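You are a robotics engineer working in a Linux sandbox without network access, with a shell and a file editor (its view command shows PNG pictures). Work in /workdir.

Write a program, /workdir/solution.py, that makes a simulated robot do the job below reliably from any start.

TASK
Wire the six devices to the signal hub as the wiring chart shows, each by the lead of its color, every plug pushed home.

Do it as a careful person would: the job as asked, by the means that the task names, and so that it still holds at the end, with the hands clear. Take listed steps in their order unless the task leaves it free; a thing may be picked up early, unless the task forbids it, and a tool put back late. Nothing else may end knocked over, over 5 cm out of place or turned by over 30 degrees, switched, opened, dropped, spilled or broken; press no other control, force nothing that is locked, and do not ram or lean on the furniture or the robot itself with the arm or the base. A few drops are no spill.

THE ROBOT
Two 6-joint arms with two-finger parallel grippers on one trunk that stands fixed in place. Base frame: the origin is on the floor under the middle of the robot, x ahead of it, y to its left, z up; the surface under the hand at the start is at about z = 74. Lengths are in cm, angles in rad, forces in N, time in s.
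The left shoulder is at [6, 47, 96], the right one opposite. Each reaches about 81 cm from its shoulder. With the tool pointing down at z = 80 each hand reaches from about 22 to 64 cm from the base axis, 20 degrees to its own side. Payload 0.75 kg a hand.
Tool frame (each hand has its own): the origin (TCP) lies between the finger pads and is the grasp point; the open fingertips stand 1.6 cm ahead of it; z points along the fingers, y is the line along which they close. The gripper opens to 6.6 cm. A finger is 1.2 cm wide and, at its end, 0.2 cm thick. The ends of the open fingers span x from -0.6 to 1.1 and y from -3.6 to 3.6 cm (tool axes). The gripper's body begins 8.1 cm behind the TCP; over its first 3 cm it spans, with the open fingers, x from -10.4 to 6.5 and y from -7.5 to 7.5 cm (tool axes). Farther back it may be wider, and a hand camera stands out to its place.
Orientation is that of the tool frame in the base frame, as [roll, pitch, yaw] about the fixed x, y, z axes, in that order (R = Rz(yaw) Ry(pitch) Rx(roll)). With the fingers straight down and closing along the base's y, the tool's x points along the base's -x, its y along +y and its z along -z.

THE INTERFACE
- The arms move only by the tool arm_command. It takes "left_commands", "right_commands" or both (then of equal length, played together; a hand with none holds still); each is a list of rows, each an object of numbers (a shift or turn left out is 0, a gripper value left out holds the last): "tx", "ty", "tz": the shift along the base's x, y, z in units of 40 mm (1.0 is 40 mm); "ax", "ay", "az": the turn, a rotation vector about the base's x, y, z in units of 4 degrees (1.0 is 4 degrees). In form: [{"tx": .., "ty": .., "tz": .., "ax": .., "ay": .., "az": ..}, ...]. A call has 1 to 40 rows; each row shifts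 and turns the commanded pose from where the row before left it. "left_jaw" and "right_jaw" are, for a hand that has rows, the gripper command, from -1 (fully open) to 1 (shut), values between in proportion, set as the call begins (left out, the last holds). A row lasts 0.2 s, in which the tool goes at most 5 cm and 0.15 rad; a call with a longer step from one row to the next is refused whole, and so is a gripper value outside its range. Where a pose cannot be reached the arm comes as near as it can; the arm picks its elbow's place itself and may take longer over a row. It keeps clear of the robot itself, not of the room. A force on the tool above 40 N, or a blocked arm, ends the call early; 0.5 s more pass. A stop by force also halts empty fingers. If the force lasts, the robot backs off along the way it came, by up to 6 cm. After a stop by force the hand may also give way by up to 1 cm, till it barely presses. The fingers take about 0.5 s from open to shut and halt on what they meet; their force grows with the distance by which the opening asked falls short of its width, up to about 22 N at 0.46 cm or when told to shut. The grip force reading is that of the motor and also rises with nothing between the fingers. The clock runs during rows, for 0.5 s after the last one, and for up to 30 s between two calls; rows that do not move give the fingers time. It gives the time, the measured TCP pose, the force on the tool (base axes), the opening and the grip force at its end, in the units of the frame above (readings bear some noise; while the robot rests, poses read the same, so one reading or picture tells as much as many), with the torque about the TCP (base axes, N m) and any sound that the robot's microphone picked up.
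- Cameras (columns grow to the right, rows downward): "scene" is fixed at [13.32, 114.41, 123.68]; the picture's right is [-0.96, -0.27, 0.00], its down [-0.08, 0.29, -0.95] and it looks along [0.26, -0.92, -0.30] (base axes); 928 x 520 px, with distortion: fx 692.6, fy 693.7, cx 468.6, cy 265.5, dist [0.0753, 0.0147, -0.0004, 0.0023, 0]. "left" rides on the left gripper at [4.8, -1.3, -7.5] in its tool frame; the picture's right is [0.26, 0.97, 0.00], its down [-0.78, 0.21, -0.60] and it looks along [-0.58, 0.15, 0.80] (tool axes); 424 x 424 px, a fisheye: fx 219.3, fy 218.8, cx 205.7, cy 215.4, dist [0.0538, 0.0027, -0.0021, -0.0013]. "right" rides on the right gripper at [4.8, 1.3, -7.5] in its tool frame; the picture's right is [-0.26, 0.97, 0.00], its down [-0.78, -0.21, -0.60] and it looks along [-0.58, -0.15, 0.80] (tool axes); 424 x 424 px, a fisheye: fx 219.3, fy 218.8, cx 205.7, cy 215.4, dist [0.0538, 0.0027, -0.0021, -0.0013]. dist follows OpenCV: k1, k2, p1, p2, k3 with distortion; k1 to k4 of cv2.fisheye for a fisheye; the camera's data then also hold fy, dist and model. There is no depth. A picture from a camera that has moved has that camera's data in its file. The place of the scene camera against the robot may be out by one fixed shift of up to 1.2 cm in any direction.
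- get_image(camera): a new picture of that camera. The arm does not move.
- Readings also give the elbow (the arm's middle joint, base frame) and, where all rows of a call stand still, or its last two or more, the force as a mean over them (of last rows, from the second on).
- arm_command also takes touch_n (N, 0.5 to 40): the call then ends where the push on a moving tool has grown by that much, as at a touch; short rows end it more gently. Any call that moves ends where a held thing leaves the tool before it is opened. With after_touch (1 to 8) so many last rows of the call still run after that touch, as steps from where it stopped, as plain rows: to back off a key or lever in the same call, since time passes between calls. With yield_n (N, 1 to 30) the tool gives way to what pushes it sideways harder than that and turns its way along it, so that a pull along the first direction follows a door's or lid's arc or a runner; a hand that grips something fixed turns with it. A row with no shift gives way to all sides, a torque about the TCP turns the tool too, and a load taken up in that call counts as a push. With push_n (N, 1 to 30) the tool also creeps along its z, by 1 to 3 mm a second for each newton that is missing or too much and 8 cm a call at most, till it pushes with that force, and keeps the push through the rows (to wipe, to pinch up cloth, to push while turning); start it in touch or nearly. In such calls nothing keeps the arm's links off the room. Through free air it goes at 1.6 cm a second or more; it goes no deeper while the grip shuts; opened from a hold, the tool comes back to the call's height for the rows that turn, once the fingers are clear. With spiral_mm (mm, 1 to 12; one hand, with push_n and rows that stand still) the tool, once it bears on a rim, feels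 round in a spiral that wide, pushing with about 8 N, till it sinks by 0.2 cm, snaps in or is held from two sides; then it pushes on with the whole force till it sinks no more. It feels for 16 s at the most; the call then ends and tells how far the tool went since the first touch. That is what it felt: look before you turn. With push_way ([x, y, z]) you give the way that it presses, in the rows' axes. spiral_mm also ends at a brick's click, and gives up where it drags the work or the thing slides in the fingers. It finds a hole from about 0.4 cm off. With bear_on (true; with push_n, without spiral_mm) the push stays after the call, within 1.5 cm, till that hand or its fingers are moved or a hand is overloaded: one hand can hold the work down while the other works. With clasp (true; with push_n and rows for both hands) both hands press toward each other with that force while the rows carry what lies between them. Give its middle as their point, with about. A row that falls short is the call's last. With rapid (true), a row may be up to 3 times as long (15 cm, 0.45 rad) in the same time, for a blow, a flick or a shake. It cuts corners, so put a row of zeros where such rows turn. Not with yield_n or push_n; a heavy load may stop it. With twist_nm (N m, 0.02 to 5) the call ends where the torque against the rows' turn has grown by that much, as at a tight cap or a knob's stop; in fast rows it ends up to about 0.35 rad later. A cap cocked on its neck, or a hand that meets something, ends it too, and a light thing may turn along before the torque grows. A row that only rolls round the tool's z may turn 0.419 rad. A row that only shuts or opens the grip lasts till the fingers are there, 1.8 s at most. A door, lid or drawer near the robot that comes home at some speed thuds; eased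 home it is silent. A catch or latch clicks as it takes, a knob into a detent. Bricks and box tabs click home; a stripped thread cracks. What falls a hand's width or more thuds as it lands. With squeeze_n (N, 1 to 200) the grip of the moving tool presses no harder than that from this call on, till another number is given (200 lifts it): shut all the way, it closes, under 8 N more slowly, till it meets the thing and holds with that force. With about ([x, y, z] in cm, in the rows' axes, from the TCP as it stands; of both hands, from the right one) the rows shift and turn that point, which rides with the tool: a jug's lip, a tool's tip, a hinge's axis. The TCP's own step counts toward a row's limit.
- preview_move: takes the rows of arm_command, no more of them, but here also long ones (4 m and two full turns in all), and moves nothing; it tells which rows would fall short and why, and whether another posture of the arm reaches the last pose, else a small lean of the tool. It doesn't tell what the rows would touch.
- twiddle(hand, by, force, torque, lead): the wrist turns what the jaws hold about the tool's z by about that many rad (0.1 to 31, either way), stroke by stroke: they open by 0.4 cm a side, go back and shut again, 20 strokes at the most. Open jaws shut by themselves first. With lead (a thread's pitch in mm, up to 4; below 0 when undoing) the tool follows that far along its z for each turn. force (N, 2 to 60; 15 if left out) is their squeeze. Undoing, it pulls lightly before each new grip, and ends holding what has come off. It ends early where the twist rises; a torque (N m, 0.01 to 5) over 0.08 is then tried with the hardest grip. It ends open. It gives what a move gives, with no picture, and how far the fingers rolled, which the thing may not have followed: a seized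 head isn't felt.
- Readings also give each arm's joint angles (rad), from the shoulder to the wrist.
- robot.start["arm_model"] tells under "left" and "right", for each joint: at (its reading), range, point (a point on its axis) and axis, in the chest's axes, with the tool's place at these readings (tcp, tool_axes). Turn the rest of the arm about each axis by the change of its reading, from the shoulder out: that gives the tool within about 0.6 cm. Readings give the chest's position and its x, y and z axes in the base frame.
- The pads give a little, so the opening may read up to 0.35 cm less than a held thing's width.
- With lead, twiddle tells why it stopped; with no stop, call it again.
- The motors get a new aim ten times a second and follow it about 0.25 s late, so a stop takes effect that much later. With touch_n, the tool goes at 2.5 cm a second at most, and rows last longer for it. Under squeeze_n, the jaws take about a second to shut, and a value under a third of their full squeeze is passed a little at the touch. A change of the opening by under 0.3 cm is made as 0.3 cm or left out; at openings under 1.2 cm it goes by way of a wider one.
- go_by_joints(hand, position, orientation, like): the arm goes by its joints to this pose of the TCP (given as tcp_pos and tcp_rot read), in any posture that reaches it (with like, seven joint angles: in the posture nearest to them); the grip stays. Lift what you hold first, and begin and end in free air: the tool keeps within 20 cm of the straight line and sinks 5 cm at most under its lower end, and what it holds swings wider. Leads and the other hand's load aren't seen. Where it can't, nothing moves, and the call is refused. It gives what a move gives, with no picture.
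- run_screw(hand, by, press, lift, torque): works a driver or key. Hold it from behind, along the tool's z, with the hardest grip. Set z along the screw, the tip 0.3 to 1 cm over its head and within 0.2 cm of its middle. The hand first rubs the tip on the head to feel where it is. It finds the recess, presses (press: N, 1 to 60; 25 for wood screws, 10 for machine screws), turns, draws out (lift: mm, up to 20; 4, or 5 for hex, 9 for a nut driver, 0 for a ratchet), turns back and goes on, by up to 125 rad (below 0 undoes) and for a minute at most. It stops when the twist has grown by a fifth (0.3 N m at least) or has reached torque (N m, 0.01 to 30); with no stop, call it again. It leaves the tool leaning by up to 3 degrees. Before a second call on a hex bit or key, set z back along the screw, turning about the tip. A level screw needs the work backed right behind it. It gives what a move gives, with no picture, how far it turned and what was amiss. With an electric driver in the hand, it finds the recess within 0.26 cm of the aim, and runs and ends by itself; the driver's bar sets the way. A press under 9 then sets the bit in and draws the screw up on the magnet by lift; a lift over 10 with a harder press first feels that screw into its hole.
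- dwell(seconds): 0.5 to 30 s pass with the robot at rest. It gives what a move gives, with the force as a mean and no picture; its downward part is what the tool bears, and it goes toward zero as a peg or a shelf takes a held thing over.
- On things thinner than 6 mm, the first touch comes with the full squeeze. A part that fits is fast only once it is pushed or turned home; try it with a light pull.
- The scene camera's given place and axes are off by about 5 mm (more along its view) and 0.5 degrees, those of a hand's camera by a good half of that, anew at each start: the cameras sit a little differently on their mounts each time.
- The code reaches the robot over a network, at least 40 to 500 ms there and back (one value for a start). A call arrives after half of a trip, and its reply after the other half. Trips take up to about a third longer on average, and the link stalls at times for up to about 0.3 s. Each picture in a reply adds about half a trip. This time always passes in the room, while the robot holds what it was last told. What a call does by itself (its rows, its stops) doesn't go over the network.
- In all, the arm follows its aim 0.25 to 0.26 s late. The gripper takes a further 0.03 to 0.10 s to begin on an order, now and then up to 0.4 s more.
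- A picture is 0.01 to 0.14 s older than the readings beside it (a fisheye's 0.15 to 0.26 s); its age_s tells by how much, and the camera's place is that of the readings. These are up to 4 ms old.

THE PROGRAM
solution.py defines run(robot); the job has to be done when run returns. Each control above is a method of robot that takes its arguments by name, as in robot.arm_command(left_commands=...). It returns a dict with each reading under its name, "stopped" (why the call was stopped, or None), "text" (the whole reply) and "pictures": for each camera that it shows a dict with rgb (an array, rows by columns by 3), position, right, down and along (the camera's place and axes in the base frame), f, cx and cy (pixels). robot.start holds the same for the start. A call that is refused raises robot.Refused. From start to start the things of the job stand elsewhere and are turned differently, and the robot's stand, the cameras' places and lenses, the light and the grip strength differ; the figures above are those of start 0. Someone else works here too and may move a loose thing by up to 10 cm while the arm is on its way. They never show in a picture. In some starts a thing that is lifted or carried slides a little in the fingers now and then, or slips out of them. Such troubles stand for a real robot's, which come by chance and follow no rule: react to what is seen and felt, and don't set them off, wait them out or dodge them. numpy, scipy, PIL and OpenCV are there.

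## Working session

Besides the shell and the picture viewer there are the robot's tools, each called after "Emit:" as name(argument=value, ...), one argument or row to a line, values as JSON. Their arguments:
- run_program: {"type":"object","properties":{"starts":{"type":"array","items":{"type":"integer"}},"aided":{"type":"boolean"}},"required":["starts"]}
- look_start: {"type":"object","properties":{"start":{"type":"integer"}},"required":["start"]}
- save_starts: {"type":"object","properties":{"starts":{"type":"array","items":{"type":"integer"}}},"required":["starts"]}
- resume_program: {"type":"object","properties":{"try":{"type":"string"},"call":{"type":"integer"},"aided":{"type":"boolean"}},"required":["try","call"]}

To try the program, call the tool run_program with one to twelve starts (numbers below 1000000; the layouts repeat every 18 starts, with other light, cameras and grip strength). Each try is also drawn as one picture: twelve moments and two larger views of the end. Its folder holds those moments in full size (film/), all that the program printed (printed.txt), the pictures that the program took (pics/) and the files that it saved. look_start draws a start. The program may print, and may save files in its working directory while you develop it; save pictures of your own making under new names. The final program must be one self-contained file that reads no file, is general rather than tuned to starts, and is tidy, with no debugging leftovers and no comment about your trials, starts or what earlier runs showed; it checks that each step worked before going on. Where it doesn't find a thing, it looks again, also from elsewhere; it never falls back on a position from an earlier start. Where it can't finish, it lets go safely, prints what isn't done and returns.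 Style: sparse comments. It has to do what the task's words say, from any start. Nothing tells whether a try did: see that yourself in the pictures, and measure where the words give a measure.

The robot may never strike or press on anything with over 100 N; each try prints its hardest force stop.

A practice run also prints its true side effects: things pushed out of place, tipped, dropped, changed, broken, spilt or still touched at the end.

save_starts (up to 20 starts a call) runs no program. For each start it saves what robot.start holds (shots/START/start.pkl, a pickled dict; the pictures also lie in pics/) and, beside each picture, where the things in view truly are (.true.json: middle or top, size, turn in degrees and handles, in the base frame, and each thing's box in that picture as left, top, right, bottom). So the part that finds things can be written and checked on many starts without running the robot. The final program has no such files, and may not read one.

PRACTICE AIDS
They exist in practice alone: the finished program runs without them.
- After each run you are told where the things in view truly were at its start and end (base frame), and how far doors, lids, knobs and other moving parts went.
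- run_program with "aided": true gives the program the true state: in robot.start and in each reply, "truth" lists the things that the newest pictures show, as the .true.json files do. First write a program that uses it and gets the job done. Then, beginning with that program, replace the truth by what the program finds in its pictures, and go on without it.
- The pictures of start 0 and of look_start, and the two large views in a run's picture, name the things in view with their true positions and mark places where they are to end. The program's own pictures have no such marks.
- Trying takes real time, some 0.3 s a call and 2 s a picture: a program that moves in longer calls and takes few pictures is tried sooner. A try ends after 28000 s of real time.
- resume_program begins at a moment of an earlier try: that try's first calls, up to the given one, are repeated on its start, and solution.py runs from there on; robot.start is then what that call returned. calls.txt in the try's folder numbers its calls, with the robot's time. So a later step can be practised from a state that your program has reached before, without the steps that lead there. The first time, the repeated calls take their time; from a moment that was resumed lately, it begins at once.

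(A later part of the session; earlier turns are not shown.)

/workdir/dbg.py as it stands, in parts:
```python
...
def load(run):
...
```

Emit:
run_program(
  starts=[83,84,85,86,87,88,89,90,91,92,93,94],
)

```text
start 83: the program ran to its end; ended at 865 s after 608 calls; force stops 0; side effects: none; picture: runs/039_start83/film.png
truly, at the start (base frame, cm): yellow lead middle [34.7, -9.9, 74.3]; yellow plug middle [46.8, -6.5, 74.7], turned -91.0 degrees; yellow plug middle [46.6, -14.5, 74.7], turned -92.0 degrees; black lead middle [36.2, -19.7, 74.3]; black plug middle [49.0, -18.6, 74.7], turned -105.0 degrees; black plug middle [46.9, -26.3, 74.7], turned -105.0 degrees; red lead middle [37.0, 14.6, 74.3]; red plug middle [49.1, 18.3, 74.7], turned -91.0 degrees; red plug middle [48.9, 10.3, 74.7], turned -91.0 degrees; white lead middle [27.3, 0.4, 74.3]; white plug middle [39.5, 3.7, 74.7], turned -93.0 degrees; white plug middle [39.1, -4.3, 74.7], turned -93.0 degrees; blue lead middle [28.2, 36.8, 74.3]; blue plug middle [40.6, 33.9, 74.7], turned -122.0 degrees; blue plug middle [36.4, 27.1, 74.7], turned -122.0 degrees; green lead middle [26.5, -36.4, 74.3]
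truly, at the end (base frame, cm): yellow lead middle [40.0, 16.4, 76.3]; yellow plug middle [50.4, 28.5, 78.5], turned -90.0 degrees; yellow plug middle [50.4, 4.5, 78.5], turned -90.0 degrees; black lead middle [39.8, 8.9, 76.4]; black plug middle [50.4, 20.5, 78.5], turned -90.0 degrees; black plug middle [50.4, -2.3, 78.5], turned -90.0 degrees; red lead middle [38.8, 7.0, 76.0]; red plug middle [50.4, 12.5, 78.5], turned -90.0 degrees; red plug middle [50.4, 1.1, 78.5], turned -90.0 degrees; white lead middle [39.0, -13.1, 75.9]; white plug middle [50.4, -5.7, 78.5], turned -90.0 degrees; white plug middle [50.4, -20.5, 78.5], turned -90.0 degrees; blue lead middle [39.0, -20.1, 76.2]; blue plug middle [50.4, -12.5, 78.5], turned -90.0 degrees; blue plug middle [50.4, -28.5, 78.5], turned -91.0 degrees; green lead middle [40.7, -22.8, 76.4]

start 84: the program ran to its end; ended at 1256 s after 645 calls; force stops 0; side effects: none; picture: runs/039_start84/film.png
truly, at the start (base frame, cm): yellow lead middle [27.3, -6.5, 74.3]; yellow plug middle [40.0, -5.9, 74.7], turned -106.0 degrees; yellow plug middle [37.8, -13.6, 74.8], turned -106.0 degrees; black lead middle [33.1, -16.0, 74.3]; black plug middle [44.7, -10.9, 74.7], turned -85.0 degrees; black plug middle [45.5, -18.9, 74.7], turned -85.0 degrees; red lead middle [29.1, 14.0, 74.4]; red plug middle [40.9, 18.1, 74.7], turned -90.0 degrees; red plug middle [41.5, 10.1, 74.7], turned -92.0 degrees; white lead middle [36.4, 4.4, 74.3]; white plug middle [49.1, 5.6, 74.7], turned -104.0 degrees; white plug middle [47.2, -2.2, 74.7], turned -104.0 degrees; blue lead middle [35.3, 22.7, 74.3]; blue plug middle [42.7, 33.1, 74.7], turned -54.0 degrees; blue plug middle [47.4, 26.6, 74.7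], turned -54.0 degrees; green lead middle [30.8, -34.0, 74.3]
truly, at the end (base frame, cm): yellow lead middle [40.0, 16.4, 76.3]; yellow plug middle [50.4, 28.5, 78.5], turned -90.0 degrees; yellow plug middle [50.4, 4.5, 78.5], turned -91.0 degrees; black lead middle [39.8, 8.9, 76.3]; black plug middle [50.4, 20.5, 78.5], turned -89.0 degrees; black plug middle [50.4, -2.3, 78.5], turned -90.0 degrees; red lead middle [38.8, 6.9, 76.0]; red plug middle [50.4, 12.5, 78.5], turned -90.0 degrees; red plug middle [50.4, 1.1, 78.5], turned -90.0 degrees; white lead middle [39.0, -13.5, 75.9]; white plug middle [50.4, -5.7, 78.5], turned -90.0 degrees; white plug middle [50.4, -20.5, 78.5], turned -90.0 degrees; blue lead middle [39.1, -20.5, 76.0]; blue plug middle [50.4, -12.5, 78.5], turned -90.0 degrees; blue plug middle [50.4, -28.5, 78.5], turned -90.0 degrees; green lead middle [40.6, -22.8, 76.7]

start 85: the program ran to its end; ended at 1035 s after 615 calls; force stops 1, the hardest at 40 N; side effects: none; picture: runs/039_start85/film.png
truly, at the start (base frame, cm): yellow lead middle [28.6, -11.0, 74.5]; yellow plug middle [40.1, -5.4, 74.7], turned -82.0 degrees; yellow plug middle [40.9, -13.4, 74.8], turned -81.0 degrees; black lead middle [34.6, -16.9, 74.4]; black plug middle [47.2, -18.7, 74.7], turned -115.0 degrees; black plug middle [43.7, -25.9, 74.7], turned -117.0 degrees; red lead middle [35.5, 17.0, 74.3]; red plug middle [48.9, 17.8, 74.7], turned -120.0 degrees; red plug middle [44.9, 10.9, 74.7], turned -120.0 degrees; white lead middle [35.9, -7.9, 74.4]; white plug middle [46.5, -1.0, 74.7], turned -77.0 degrees; white plug middle [48.6, -8.7, 74.7], turned -78.0 degrees; blue lead middle [27.9, 24.4, 74.3]; blue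 plug middle [39.2, 30.1, 74.7], turned -82.0 degrees; blue plug middle [40.3, 22.2, 74.7], turned -82.0 degrees; green lead middle [30.2, -29.0, 74.3]
truly, at the end (base frame, cm): yellow lead middle [40.1, 16.3, 76.2]; yellow plug middle [50.4, 28.5, 78.5], turned -90.0 degrees; yellow plug middle [50.4, 4.5, 78.5], turned -90.0 degrees; black lead middle [42.8, 9.1, 77.1]; black plug middle [50.4, -2.3, 78.5], turned -90.0 degrees; black plug middle [50.4, 20.5, 78.5], turned -90.0 degrees; red lead middle [39.5, 3.8, 75.9]; red plug middle [50.4, 12.5, 78.5], turned -89.0 degrees; red plug middle [50.4, 1.1, 78.5], turned -90.0 degrees; white lead middle [38.9, -13.1, 76.4]; white plug middle [50.4, -20.5, 78.5], turned 90.0 degrees; white plug middle [50.4, -5.7, 78.5], turned 90.0 degrees; blue lead middle [39.0, -20.5, 76.2]; blue plug middle [50.4, -12.5, 78.5], turned -90.0 degrees; blue plug middle [50.4, -28.5, 78.5], turned -90.0 degrees; green lead middle [40.7, -22.7, 76.4]

start 86: the program ran to its end; ended at 1236 s after 811 calls; force stops 2, the hardest at 40 N; side effects: none; picture: runs/039_start86/film.png
truly, at the start (base frame, cm): yellow lead middle [33.1, -6.1, 74.4]; yellow plug middle [45.6, -5.7, 74.7], turned -107.0 degrees; yellow plug middle [43.8, -13.2, 74.7], turned -106.0 degrees; black lead middle [27.2, -25.0, 74.3]; black plug middle [37.7, -17.9, 74.7], turned -74.0 degrees; black plug middle [39.9, -25.6, 74.7], turned -74.0 degrees; red lead middle [29.4, 16.6, 74.5]; red plug middle [41.8, 19.7, 74.8], turned -94.0 degrees; red plug middle [41.1, 11.8, 74.7], turned -95.0 degrees; white lead middle [33.1, 2.5, 74.4]; white plug middle [46.5, 6.3, 74.7], turned -86.0 degrees; white plug middle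 [43.6, -1.1, 74.8], turned -83.0 degrees; blue lead middle [31.8, 23.9, 74.3]; blue plug middle [39.2, 34.3, 74.7], turned -54.0 degrees; blue plug middle [43.9, 27.8, 74.7], turned -54.0 degrees; green lead middle [31.0, -37.5, 74.3]
truly, at the end (base frame, cm): yellow lead middle [44.1, 14.4, 77.7]; yellow plug middle [50.4, 28.4, 78.5], turned -87.0 degrees; yellow plug middle [50.4, 4.5, 78.5], turned -90.0 degrees; black lead middle [40.3, 9.0, 77.4]; black plug middle [50.4, 20.5, 78.4], turned -89.0 degrees; black plug middle [50.4, -2.3, 78.5], turned -89.0 degrees; red lead middle [42.4, 11.5, 77.1]; red plug middle [50.4, 12.5, 78.5], turned -90.0 degrees; red plug middle [50.4, 1.1, 78.5], turned -67.0 degrees; white lead middle [39.0, -13.0, 75.8]; white plug middle [50.4, -5.7, 78.5], turned -90.0 degrees; white plug middle [50.4, -20.5, 78.5], turned -90.0 degrees; blue lead middle [39.0, -20.1, 76.1]; blue plug middle [50.4, -12.5, 78.5], turned -90.0 degrees; blue plug middle [50.4, -28.5, 78.5], turned -91.0 degrees; green lead middle [40.7, -22.7, 76.3]

start 87: the program ran to its end; ended at 1023 s after 630 calls; force stops 1, the hardest at 40 N; side effects: none; picture: runs/039_start87/film.png
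truly, at the start (base frame, cm): yellow lead middle [33.9, -0.6, 74.3]; yellow plug middle [46.1, 2.9, 74.7], turned -92.0 degrees; yellow plug middle [45.8, -5.1, 74.7], turned -92.0 degrees; black lead middle [36.2, -30.6, 74.3]; black plug middle [44.0, -20.5, 74.7], turned -56.0 degrees; black plug middle [48.4, -27.1, 74.7], turned -57.0 degrees; red lead middle [36.2, 17.6, 74.3]; red plug middle [48.8, 19.1, 74.7], turned -102.0 degrees; red plug middle [47.2, 11.2, 74.7], turned -102.0 degrees; white lead middle [25.7, 1.0, 74.4]; white plug middle [37.8, 5.2, 74.7], turned -89.0 degrees; white plug middle [37.7, -2.8, 74.7], turned -89.0 degrees; blue lead middle [33.5, 38.8, 74.3]; blue plug middle [45.8, 36.0, 74.7], turned -121.0 degrees; blue plug middle [41.7, 29.1, 74.7], turned -121.0 degrees; green lead middle [28.0, -37.0, 74.4]
truly, at the end (base frame, cm): yellow lead middle [40.0, 16.5, 76.3]; yellow plug middle [50.4, 28.5, 78.5], turned -90.0 degrees; yellow plug middle [50.4, 4.5, 78.5], turned -90.0 degrees; black lead middle [39.7, 8.8, 76.4]; black plug middle [50.4, 20.5, 78.5], turned -90.0 degrees; black plug middle [50.4, -2.3, 78.5], turned -90.0 degrees; red lead middle [38.8, 7.0, 76.0]; red plug middle [50.4, 12.5, 78.5], turned -90.0 degrees; red plug middle [50.4, 1.1, 78.5], turned -90.0 degrees; white lead middle [38.9, -13.3, 76.0]; white plug middle [50.4, -5.7, 78.5], turned -90.0 degrees; white plug middle [50.4, -20.5, 78.5], turned -90.0 degrees; blue lead middle [39.1, -20.5, 76.0]; blue plug middle [50.4, -12.5, 78.5], turned -90.0 degrees; blue plug middle [50.4, -28.5, 78.5], turned -90.0 degrees; green lead middle [40.6, -22.6, 76.6]

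start 88: the program ran to its end; ended at 1258 s after 712 calls; force stops 2, the hardest at 47 N; side effects: none; picture: runs/039_start88/film.png
truly, at the start (base frame, cm): yellow lead middle [32.7, -5.9, 74.3]; yellow plug middle [45.4, -5.9, 74.7], turned -108.0 degrees; yellow plug middle [42.9, -13.5, 74.7], turned -108.0 degrees; black lead middle [30.4, -23.5, 74.3]; black plug middle [42.5, -19.6, 74.7], turned -91.0 degrees; black plug middle [42.4, -27.6, 74.7], turned -91.0 degrees; red lead middle [35.2, 4.3, 74.4]; red plug middle [46.6, 9.9, 74.7], turned -82.0 degrees; red plug middle [47.7, 2.0, 74.7], turned -82.0 degrees; white lead middle [37.0, 8.8, 74.3]; white plug middle [48.6, 13.9, 74.7], turned -85.0 degrees; white plug middle [49.3, 6.0, 74.7], turned -85.0 degrees; blue lead middle [35.1, 21.3, 74.3]; blue plug middle [45.7, 28.3, 74.7], turned -75.0 degrees; blue plug middle [47.7, 20.6, 74.7], turned -75.0 degrees; green lead middle [40.0, -44.9, 74.3]
truly, at the end (base frame, cm): yellow lead middle [40.0, 16.3, 76.3]; yellow plug middle [50.4, 28.4, 78.5], turned -89.0 degrees; yellow plug middle [50.4, 4.5, 78.5], turned -90.0 degrees; black lead middle [39.7, 9.1, 76.4]; black plug middle [50.4, 20.5, 78.5], turned -90.0 degrees; black plug middle [50.4, -2.3, 78.5], turned -90.0 degrees; red lead middle [38.8, 6.7, 76.0]; red plug middle [50.4, 12.5, 78.5], turned -90.0 degrees; red plug middle [50.4, 1.1, 78.5], turned -90.0 degrees; white lead middle [39.0, -13.3, 76.0]; white plug middle [50.4, -5.7, 78.5], turned -90.0 degrees; white plug middle [50.4, -20.5, 78.5], turned -90.0 degrees; blue lead middle [39.1, -20.5, 76.0]; blue plug middle [50.4, -12.5, 78.5], turned -90.0 degrees; blue plug middle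 [50.4, -28.5, 78.5], turned -90.0 degrees; green lead middle [40.6, -22.6, 76.6]

start 89: the program ran to its end; ended at 1044 s after 658 calls; force stops 1, the hardest at 40 N; side effects: none; picture: runs/039_start89/film.png
truly, at the start (base frame, cm): yellow lead middle [32.2, -17.3, 74.5]; yellow plug middle [40.1, -7.6, 74.7], turned -61.0 degrees; yellow plug middle [44.7, -14.4, 74.7], turned -58.0 degrees; black lead middle [29.9, -19.3, 74.4]; black plug middle [42.9, -19.6, 74.8], turned -108.0 degrees; black plug middle [39.7, -27.1, 74.8], turned -108.0 degrees; red lead middle [33.4, 5.2, 74.3]; red plug middle [45.3, 9.6, 74.7], turned -89.0 degrees; red plug middle [45.5, 1.6, 74.7], turned -89.0 degrees; white lead middle [27.6, 2.7, 74.4]; white plug middle [39.7, 6.5, 74.7], turned -92.0 degrees; white plug middle [39.7, -1.6, 74.7], turned -91.0 degrees; blue lead middle [30.4, 24.2, 74.3]; blue plug middle [37.9, 34.4, 74.7], turned -55.0 degrees; blue plug middle [42.5, 27.9, 74.7], turned -55.0 degrees; green lead middle [36.4, -34.3, 74.3]
truly, at the end (base frame, cm): yellow lead middle [40.0, 16.2, 76.3]; yellow plug middle [50.4, 28.5, 78.5], turned -89.0 degrees; yellow plug middle [50.4, 4.5, 78.5], turned -90.0 degrees; black lead middle [39.7, 9.2, 76.4]; black plug middle [50.4, 20.5, 78.5], turned -90.0 degrees; black plug middle [50.4, -2.3, 78.5], turned -90.0 degrees; red lead middle [38.7, 6.8, 76.0]; red plug middle [50.4, 12.5, 78.5], turned -89.0 degrees; red plug middle [50.4, 1.1, 78.5], turned -90.0 degrees; white lead middle [39.0, -13.1, 76.0]; white plug middle [50.4, -5.7, 78.5], turned -89.0 degrees; white plug middle [50.4, -20.5, 78.5], turned -90.0 degrees; blue lead middle [39.1, -20.3,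 76.0]; blue plug middle [50.4, -12.5, 78.5], turned -91.0 degrees; blue plug middle [50.4, -28.5, 78.5], turned -90.0 degrees; green lead middle [40.7, -22.8, 76.6]

start 90: the program ran to its end; ended at 859 s after 589 calls; force stops 0; side effects: none; picture: runs/039_start90/film.png
truly, at the start (base frame, cm): yellow lead middle [27.2, -10.6, 74.4]; yellow plug middle [38.4, -4.9, 74.7], turned -86.0 degrees; yellow plug middle [39.9, -13.1, 74.7], turned -81.0 degrees; black lead middle [31.7, -27.6, 74.3]; black plug middle [41.6, -19.6, 74.7], turned -70.0 degrees; black plug middle [44.4, -27.1, 74.7], turned -70.0 degrees; red lead middle [33.2, 19.4, 74.3]; red plug middle [45.7, 17.6, 74.7], turned -117.0 degrees; red plug middle [42.1, 10.4, 74.7], turned -117.0 degrees; white lead middle [33.8, -3.9, 74.3]; white plug middle [46.4, -1.5, 74.7], turned -97.0 degrees; white plug middle [45.0, -9.4, 74.7], turned -92.0 degrees; blue lead middle [35.6, 33.9, 74.3]; blue plug middle [48.3, 34.1, 74.7], turned -108.0 degrees; blue plug middle [45.8, 26.4, 74.7], turned -108.0 degrees; green lead middle [34.6, -37.2, 74.3]
truly, at the end (base frame, cm): yellow lead middle [40.0, 16.4, 76.2]; yellow plug middle [50.4, 28.4, 78.5], turned -89.0 degrees; yellow plug middle [50.4, 4.5, 78.5], turned -90.0 degrees; black lead middle [39.8, 9.2, 76.4]; black plug middle [50.4, 20.5, 78.5], turned -90.0 degrees; black plug middle [50.4, -2.3, 78.5], turned -90.0 degrees; red lead middle [38.7, 6.8, 76.0]; red plug middle [50.4, 12.5, 78.5], turned -90.0 degrees; red plug middle [50.4, 1.1, 78.5], turned -91.0 degrees; white lead middle [38.9, -12.7, 76.1]; white plug middle [50.4, -5.7, 78.4], turned -90.0 degrees; white plug middle [50.4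, -20.5, 78.5], turned -90.0 degrees; blue lead middle [39.1, -20.3, 76.0]; blue plug middle [50.4, -12.5, 78.5], turned -90.0 degrees; blue plug middle [50.4, -28.5, 78.5], turned -90.0 degrees; green lead middle [40.6, -22.7, 76.7]

start 91: the program ran to its end; ended at 1112 s after 598 calls; force stops 0; side effects: none; picture: runs/039_start91/film.png
truly, at the start (base frame, cm): yellow lead middle [27.6, -6.2, 74.4]; yellow plug middle [40.3, -6.3, 74.7], turned -109.0 degrees; yellow plug middle [37.6, -13.8, 74.8], turned -110.0 degrees; black lead middle [35.4, -12.7, 74.3]; black plug middle [48.0, -11.5, 74.7], turned -103.0 degrees; black plug middle [46.2, -19.3, 74.7], turned -103.0 degrees; red lead middle [30.6, 15.2, 74.3]; red plug middle [42.9, 19.5, 74.7], turned -86.0 degrees; red plug middle [42.4, 12.4, 74.7], turned -84.0 degrees; white lead middle [33.0, 5.0, 74.3]; white plug middle [45.4, 6.2, 74.7], turned -103.0 degrees; white plug middle [44.1, -1.2, 74.7], turned -106.0 degrees; blue lead middle [27.2, 31.3, 74.3]; blue plug middle [39.8, 32.4, 74.7], turned -103.0 degrees; blue plug middle [38.0, 24.6, 74.7], turned -103.0 degrees; green lead middle [33.9, -30.4, 74.3]
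truly, at the end (base frame, cm): yellow lead middle [39.9, 16.4, 76.6]; yellow plug middle [50.4, 28.5, 78.5], turned -90.0 degrees; yellow plug middle [50.4, 4.5, 78.5], turned -90.0 degrees; black lead middle [39.7, 9.1, 76.5]; black plug middle [50.4, 20.5, 78.5], turned -90.0 degrees; black plug middle [50.4, -2.3, 78.5], turned -90.0 degrees; red lead middle [38.7, 6.8, 76.1]; red plug middle [50.4, 12.5, 78.5], turned -90.0 degrees; red plug middle [50.4, 1.1, 78.5], turned -89.0 degrees; white lead middle [39.0, -13.3, 76.0]; white plug middle [50.4, -5.7, 78.5], turned -90.0 degrees; white plug middle [50.4, -20.5, 78.5], turned -90.0 degrees; blue lead middle [39.1, -20.4, 76.0]; blue plug middle [50.4, -12.5, 78.5], turned -90.0 degrees; blue plug middle [50.4, -28.5, 78.5], turned -90.0 degrees; green lead middle [40.7, -22.7, 76.5]

start 92: the program ran to its end; ended at 1192 s after 739 calls; force stops 4, the hardest at 40 N; side effects: none; picture: runs/039_start92/film.png
truly, at the start (base frame, cm): yellow lead middle [30.8, -8.9, 74.3]; yellow plug middle [42.9, -4.9, 74.7], turned -90.0 degrees; yellow plug middle [42.9, -12.9, 74.7], turned -90.0 degrees; black lead middle [25.9, -21.9, 74.3]; black plug middle [38.4, -19.8, 74.7], turned -100.0 degrees; black plug middle [37.2, -27.6, 74.7], turned -103.0 degrees; red lead middle [32.9, 10.0, 74.3]; red plug middle [47.0, 10.2, 74.7], turned -109.0 degrees; red plug middle [41.2, 1.7, 74.7], turned -103.0 degrees; white lead middle [31.5, 2.4, 74.4]; white plug middle [43.5, 6.3, 74.7], turned -90.0 degrees; white plug middle [43.6, -1.7, 74.7], turned -90.0 degrees; blue lead middle [28.6, 33.3, 74.3]; blue plug middle [41.3, 33.2, 74.7], turned -109.0 degrees; blue plug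 middle [38.8, 25.6, 74.7], turned -109.0 degrees; green lead middle [30.9, -24.8, 74.4]
truly, at the end (base frame, cm): yellow lead middle [40.1, 16.1, 76.3]; yellow plug middle [50.4, 28.5, 78.5], turned -89.0 degrees; yellow plug middle [50.4, 4.5, 78.5], turned -90.0 degrees; black lead middle [39.8, 9.0, 76.0]; black plug middle [50.4, 20.5, 78.5], turned -90.0 degrees; black plug middle [50.4, -2.3, 78.5], turned -90.0 degrees; red lead middle [39.9, 10.5, 76.7]; red plug middle [50.4, 12.5, 78.5], turned -90.0 degrees; red plug middle [50.4, 1.1, 78.4], turned -91.0 degrees; white lead middle [39.0, -13.0, 75.9]; white plug middle [50.4, -5.7, 78.5], turned -89.0 degrees; white plug middle [50.4, -20.5, 78.5], turned -90.0 degrees; blue lead middle [39.0, -20.1, 76.2]; blue plug middle [50.4, -12.5, 78.5], turned -90.0 degrees; blue plug middle [50.4, -28.5, 78.5], turned -91.0 degrees; green lead middle [40.7, -22.9, 76.4]

start 93: the program ran to its end; ended at 1173 s after 641 calls; force stops 0; side effects: none; picture: runs/039_start93/film.png
truly, at the start (base frame, cm): yellow lead middle [34.5, -16.7, 74.4]; yellow plug middle [47.0, -14.3, 74.7], turned -95.0 degrees; yellow plug middle [45.9, -22.3, 74.7], turned -98.0 degrees; black lead middle [31.7, -14.0, 74.3]; black plug middle [43.8, -10.4, 74.7], turned -92.0 degrees; black plug middle [43.7, -18.4, 74.7], turned -93.0 degrees; red lead middle [32.6, 19.0, 74.5]; red plug middle [45.4, 19.8, 74.8], turned -103.0 degrees; red plug middle [43.2, 12.1, 74.7], turned -107.0 degrees; white lead middle [33.2, -2.1, 74.3]; white plug middle [44.9, 2.8, 74.7], turned -86.0 degrees; white plug middle [45.5, -5.2, 74.7], turned -86.0 degrees; blue lead middle [35.1, 25.4, 74.3];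 blue plug middle [44.8, 33.3, 74.7], turned -71.0 degrees; blue plug middle [48.0, 25.9, 74.7], turned -71.0 degrees; green lead middle [39.3, -45.5, 74.3]
truly, at the end (base frame, cm): yellow lead middle [40.0, 16.4, 76.5]; yellow plug middle [50.4, 28.5, 78.5], turned -90.0 degrees; yellow plug middle [50.4, 4.5, 78.6], turned -89.0 degrees; black lead middle [39.7, 9.0, 76.4]; black plug middle [50.4, 20.5, 78.5], turned -89.0 degrees; black plug middle [50.4, -2.3, 78.5], turned -91.0 degrees; red lead middle [38.8, 7.1, 75.9]; red plug middle [50.4, 12.5, 78.4], turned -90.0 degrees; red plug middle [50.4, 1.1, 78.5], turned -90.0 degrees; white lead middle [39.0, -13.1, 75.9]; white plug middle [50.4, -5.7, 78.5], turned -90.0 degrees; white plug middle [50.4, -20.5, 78.5], turned -90.0 degrees; blue lead middle [39.1, -20.3, 75.9]; blue plug middle [50.4, -12.5, 78.5], turned -90.0 degrees; blue plug middle [50.4, -28.5, 78.5], turned -90.0 degrees; green lead middle [40.6, -22.7, 76.6]

start 94: the program ran to its end; ended at 1263 s after 675 calls; force stops 0; side effects: none; picture: runs/039_start94/film.png
truly, at the start (base frame, cm): yellow lead middle [32.5, -5.2, 74.4]; yellow plug middle [45.0, -7.3, 74.7], turned -118.0 degrees; yellow plug middle [41.3, -14.4, 74.7], turned -116.0 degrees; black lead middle [35.3, -13.8, 74.3]; black plug middle [47.8, -14.7, 74.7], turned -115.0 degrees; black plug middle [45.1, -22.2, 74.7], turned -112.0 degrees; red lead middle [34.1, 17.4, 74.3]; red plug middle [46.8, 18.6, 74.7], turned -103.0 degrees; red plug middle [44.9, 10.8, 74.7], turned -103.0 degrees; white lead middle [33.4, 10.7, 74.4]; white plug middle [44.1, 15.8, 74.7], turned -92.0 degrees; white plug middle [46.6, 6.8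, 74.7], turned -88.0 degrees; blue lead middle [26.2, 31.3, 74.3]; blue plug middle [38.8, 32.5, 74.7], turned -103.0 degrees; blue plug middle [37.0, 24.7, 74.7], turned -103.0 degrees; green lead middle [26.5, -29.9, 74.3]
truly, at the end (base frame, cm): yellow lead middle [40.0, 16.4, 76.3]; yellow plug middle [50.4, 28.5, 78.5], turned -90.0 degrees; yellow plug middle [50.4, 4.5, 78.5], turned -90.0 degrees; black lead middle [39.8, 9.1, 76.4]; black plug middle [50.4, 20.5, 78.5], turned -90.0 degrees; black plug middle [50.4, -2.3, 78.5], turned -89.0 degrees; red lead middle [38.8, 6.8, 76.0]; red plug middle [50.4, 12.5, 78.5], turned -90.0 degrees; red plug middle [50.4, 1.1, 78.5], turned -90.0 degrees; white lead middle [38.9, -13.2, 76.0]; white plug middle [50.3, -5.8, 78.5], turned -87.0 degrees; white plug middle [50.4, -20.5, 78.5], turned -90.0 degrees; blue lead middle [39.1, -20.3, 75.9]; blue plug middle [50.4, -12.5, 78.5], turned -90.0 degrees; blue plug middle [50.4, -28.5, 78.5], turned -90.0 degrees; green lead middle [40.7, -22.7, 76.5]
```

```bash
cd /workdir && for d in runs/039_*; do echo "== $d: $(wc -c < $d/printed.txt) bytes: $(head -c 400 $d/printed.txt)"; done; ls runs/039_start94 runs/039_start94/film; ls runs/039_start94/pics | tail -30; head -5 runs/039_start94/calls.txt; grep -il thud runs/039_*/calls.txt
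```

```text
== runs/039_start83: 0 bytes: 
== runs/039_start84: 0 bytes: 
== runs/039_start85: 0 bytes: 
== runs/039_start86: 0 bytes: 
== runs/039_start87: 0 bytes: 
== runs/039_start88: 0 bytes: 
== runs/039_start89: 0 bytes: 
== runs/039_start90: 0 bytes: 
== runs/039_start91: 0 bytes: 
== runs/039_start92: 0 bytes: 
== runs/039_start93: 0 bytes: 
== runs/039_start94: 0 bytes: 
runs/039_start94:
calls.txt
film
film.png
pics
printed.txt
solution.py

runs/039_start94/film:
00_0s.png
01_36s.png
02_86s.png
03_131s.png
04_192s.png
05_278s.png
06_432s.png
07_605s.png
08_799s.png
09_935s.png
10_1096s.png
11_1263s.png
676_left.json
676_left.png
678_left.json
678_left.png
691_left.json
691_left.png
693_left.json
693_left.png
695_left.json
695_left.png
697_left.json
697_left.png
699_left.json
699_left.png
703_left.json
703_left.png
706_left.json
706_left.png
717_right.json
717_right.png
719_right.json
719_right.png
724_right.json
724_right.png
726_right.json
726_right.png
728_right.json
728_right.png
730_right.json
730_right.png
1 3.7 s arm_command
2 4.1 s get_image
3 7.3 s arm_command
4 10.7 s arm_command
5 11.1 s get_image
```

View /workdir/runs/039_start94/film.png

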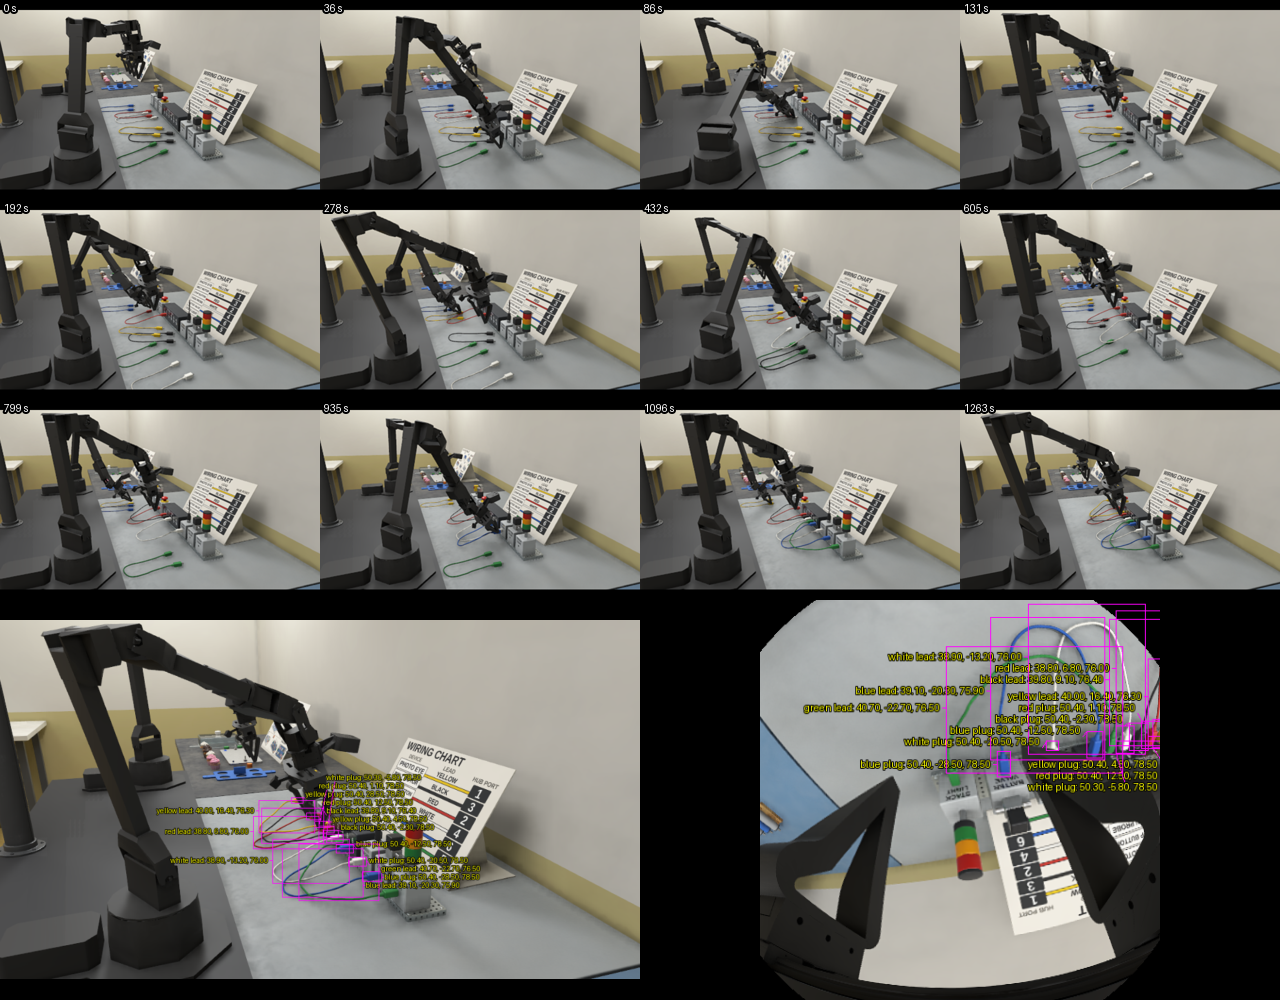

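View /workdir/runs/039_start86/film.png

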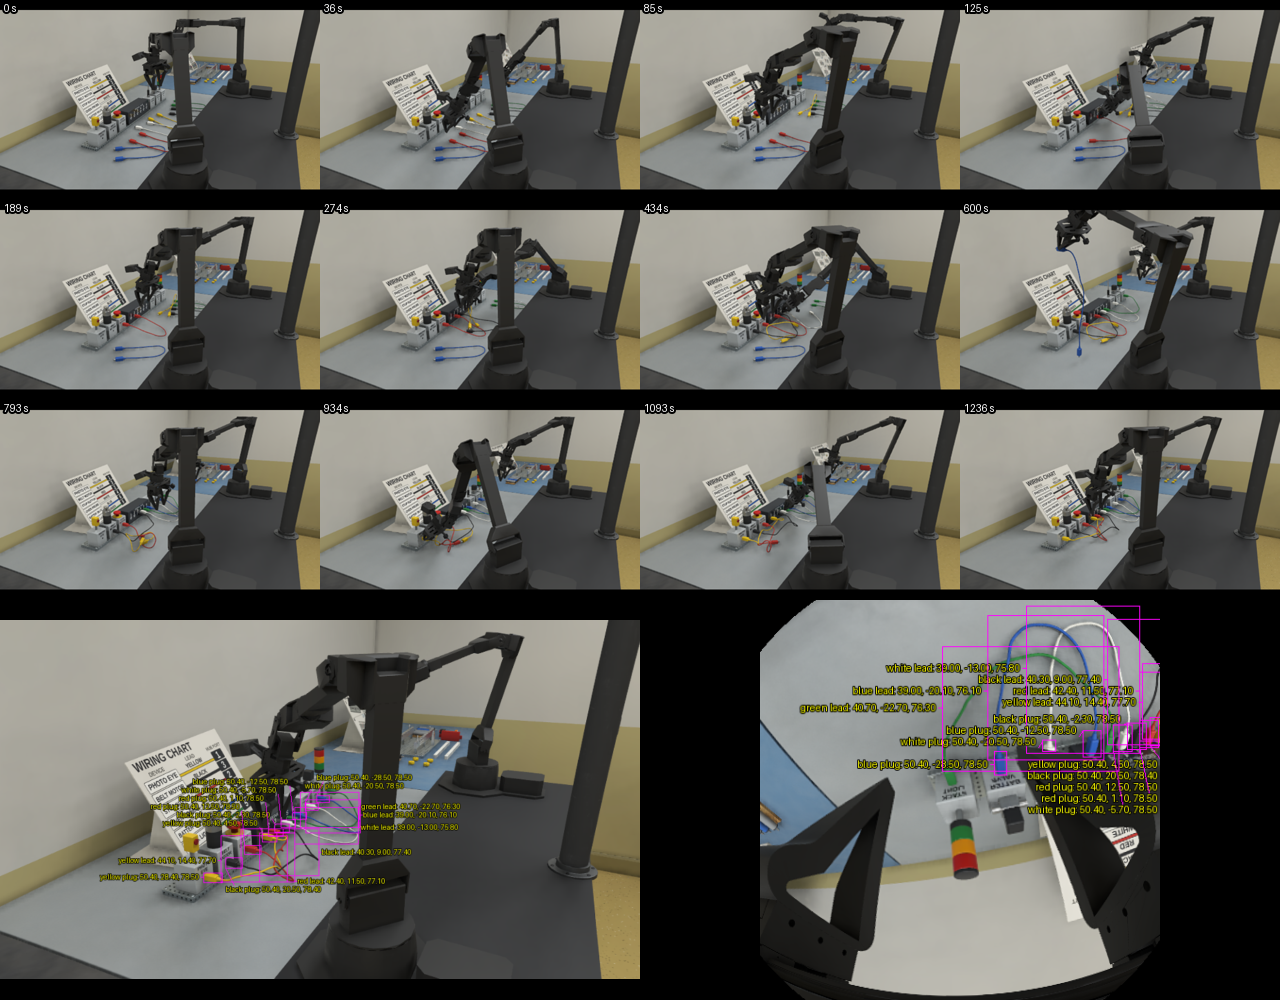

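```bash
cd /workdir && ls -la runs/039_start94/pics | tail -12; ls runs/039_start94/pics | wc -l; ls runs/039_start94/pics | grep -c png; tail -40 runs/039_start94/calls.txt; cat sheet.py
```

```text
-rw-r--r-- 1 agent agent    272 Jan  1  1970 717_right.json
-rw-r--r-- 1 agent agent 210718 Jan  1  1970 717_right.png
-rw-r--r-- 1 agent agent    270 Jan  1  1970 719_right.json
-rw-r--r-- 1 agent agent 222829 Jan  1  1970 719_right.png
-rw-r--r-- 1 agent agent    274 Jan  1  1970 724_right.json
-rw-r--r-- 1 agent agent 232914 Jan  1  1970 724_right.png
-rw-r--r-- 1 agent agent    272 Jan  1  1970 726_right.json
-rw-r--r-- 1 agent agent 237688 Jan  1  1970 726_right.png
-rw-r--r-- 1 agent agent    272 Jan  1  1970 728_right.json
-rw-r--r-- 1 agent agent 241668 Jan  1  1970 728_right.png
-rw-r--r-- 1 agent agent    273 Jan  1  1970 730_right.json
-rw-r--r-- 1 agent agent 242566 Jan  1  1970 730_right.png
352
176
636 1202.8 s arm_command
637 1203.2 s get_image
638 1205.6 s arm_command
639 1206.0 s get_image
640 1208.3 s arm_command
641 1208.7 s get_image
642 1210.9 s arm_command
643 1211.3 s get_image
644 1213.9 s arm_command
645 1215.8 s arm_command
646 1216.2 s get_image
647 1218.9 s arm_command
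648 1221.1 s arm_command
649 1221.4 s get_image
650 1223.5 s arm_command
651 1224.8 s arm_command
652 1226.7 s arm_command
653 1228.0 s arm_command
654 1229.3 s arm_command
655 1230.5 s arm_command
656 1231.9 s arm_command
657 1233.8 s arm_command
658 1235.7 s arm_command
659 1238.0 s arm_command
660 1238.3 s get_image
661 1240.7 s arm_command
662 1241.1 s get_image
663 1243.1 s arm_command
664 1246.6 s arm_command
665 1248.1 s arm_command
666 1250.2 s arm_command
667 1250.5 s get_image
668 1252.9 s arm_command
669 1253.2 s get_image
670 1255.2 s arm_command
671 1255.6 s get_image
672 1257.5 s arm_command
673 1258.0 s get_image
674 1260.1 s arm_command
675 1263.2 s arm_command
import cv2,numpy as np,glob,sys
run,a,b=sys.argv[1],int(sys.argv[2]),int(sys.argv[3]); n=int(sys.argv[4]) if len(sys.argv)>4 else 6; size=1500//n
F=[f for f in sorted(glob.glob(f'runs/{run}/pics/*.png'),key=lambda f:int(f.split('/')[-1].split('_')[0])) if a<=int(f.split('/')[-1].split('_')[0])<=b and 'scene' not in f]
if len(sys.argv)>5: F=F[::int(sys.argv[5])]
ims=[]
for f in F:
    im=cv2.resize(cv2.imread(f)[10:330,50:370],(size,size),interpolation=cv2.INTER_AREA); im=(255*(im/255.)**0.75).astype(np.uint8)
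    cv2.putText(im,f.split('/')[-1][:-4],(3,size-6),0,0.5,(0,255,255),1); ims.append(im)
while len(ims)%n: ims.append(ims[0]*0)
cv2.imwrite('tmp/m.png',np.vstack([np.hstack(ims[i:i+n]) for i in range(0,len(ims),n)])); print(len(F))
```

```bash
cd /workdir && python3 - <<'E'
import cv2,numpy as np,glob
A=[];B=[]
for s in range(83,95):
    F=sorted(glob.glob(f'runs/039_start{s}/pics/*_right.png'),key=lambda f:int(f.split('/')[-1].split('_')[0]))
    im=cv2.imread(F[-1])[40:260,70:370]; im=cv2.resize(im,None,fx=1.65,fy=1.65,interpolation=cv2.INTER_CUBIC)
    im=cv2.rotate((255*(im/255.)**0.75).astype(np.uint8),cv2.ROTATE_180)
    cv2.putText(im,f'{s} '+F[-1].split('/')[-1][:-4],(3,16),0,0.55,(0,255,255),2); A.append(im)
cv2.imwrite('tmp/end_hub.png',np.vstack([np.hstack(A[i:i+3]) for i in range(0,12,3)]))
E
```

```text
(no output)
```

View /workdir/tmp/end_hub.png

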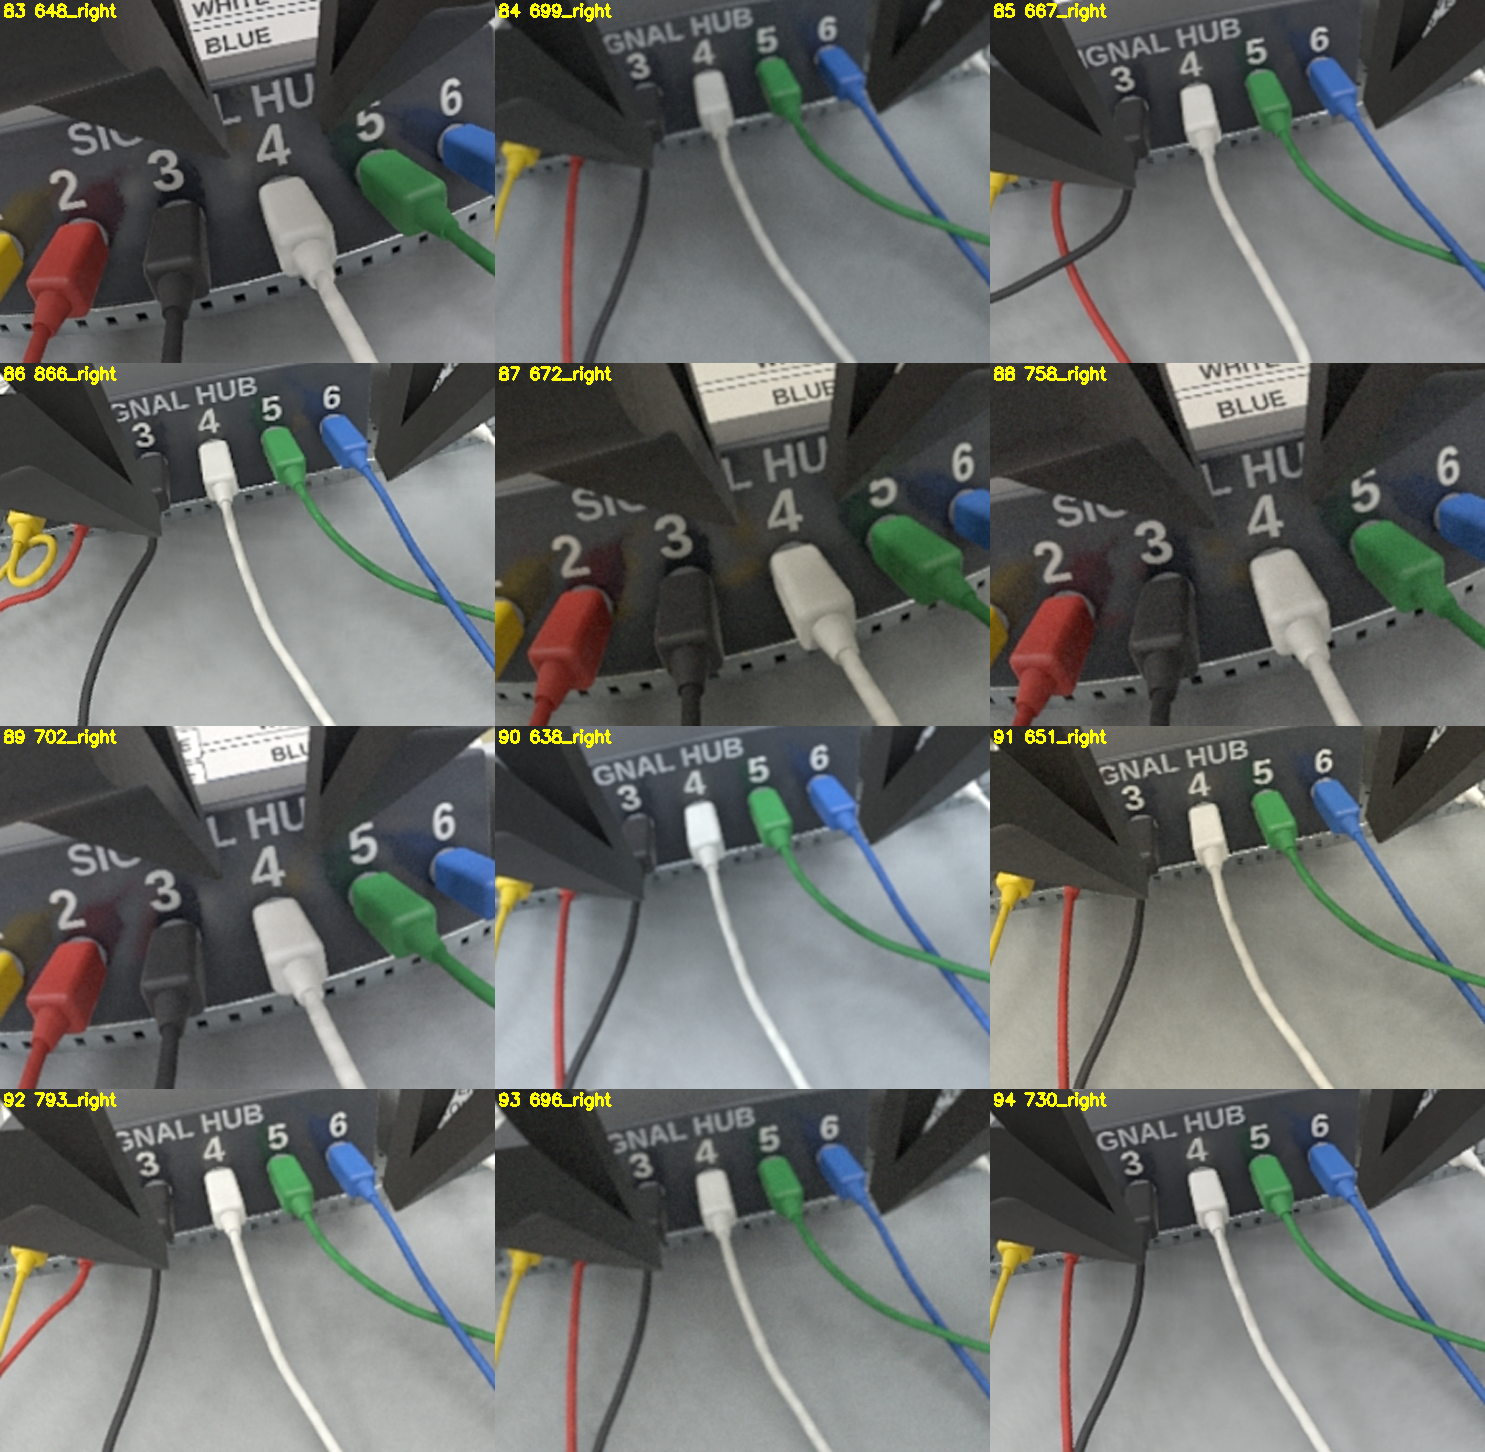

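```bash
cd /workdir && python3 - <<'E'
import cv2,numpy as np,glob,json
A=[]
for s in range(83,95):
    F=sorted(glob.glob(f'runs/039_start{s}/pics/*_right.png'),key=lambda f:int(f.split('/')[-1].split('_')[0]))
    f=next(f for f in F[::-1] if json.load(open(f[:-3]+'json'))['position'][1]<-32)
    im=cv2.imread(f)[40:260,70:370]; im=cv2.resize(im,None,fx=1.65,fy=1.65,interpolation=cv2.INTER_CUBIC)
    im=cv2.rotate((255*(im/255.)**0.75).astype(np.uint8),cv2.ROTATE_180)
    cv2.putText(im,f'{s} '+f.split('/')[-1][:-4],(3,16),0,0.55,(0,255,255),2); A.append(im)
cv2.imwrite('tmp/end_dev.png',np.vstack([np.hstack(A[i:i+3]) for i in range(0,12,3)]))
E
cmp solution.py runs/039_start94/solution.py && echo same; grep -n -E 'open\(|truth|debug|log\(\x27' solution.py | grep -v np.log
```

```text
samegrep: warning: stray \ before x
```

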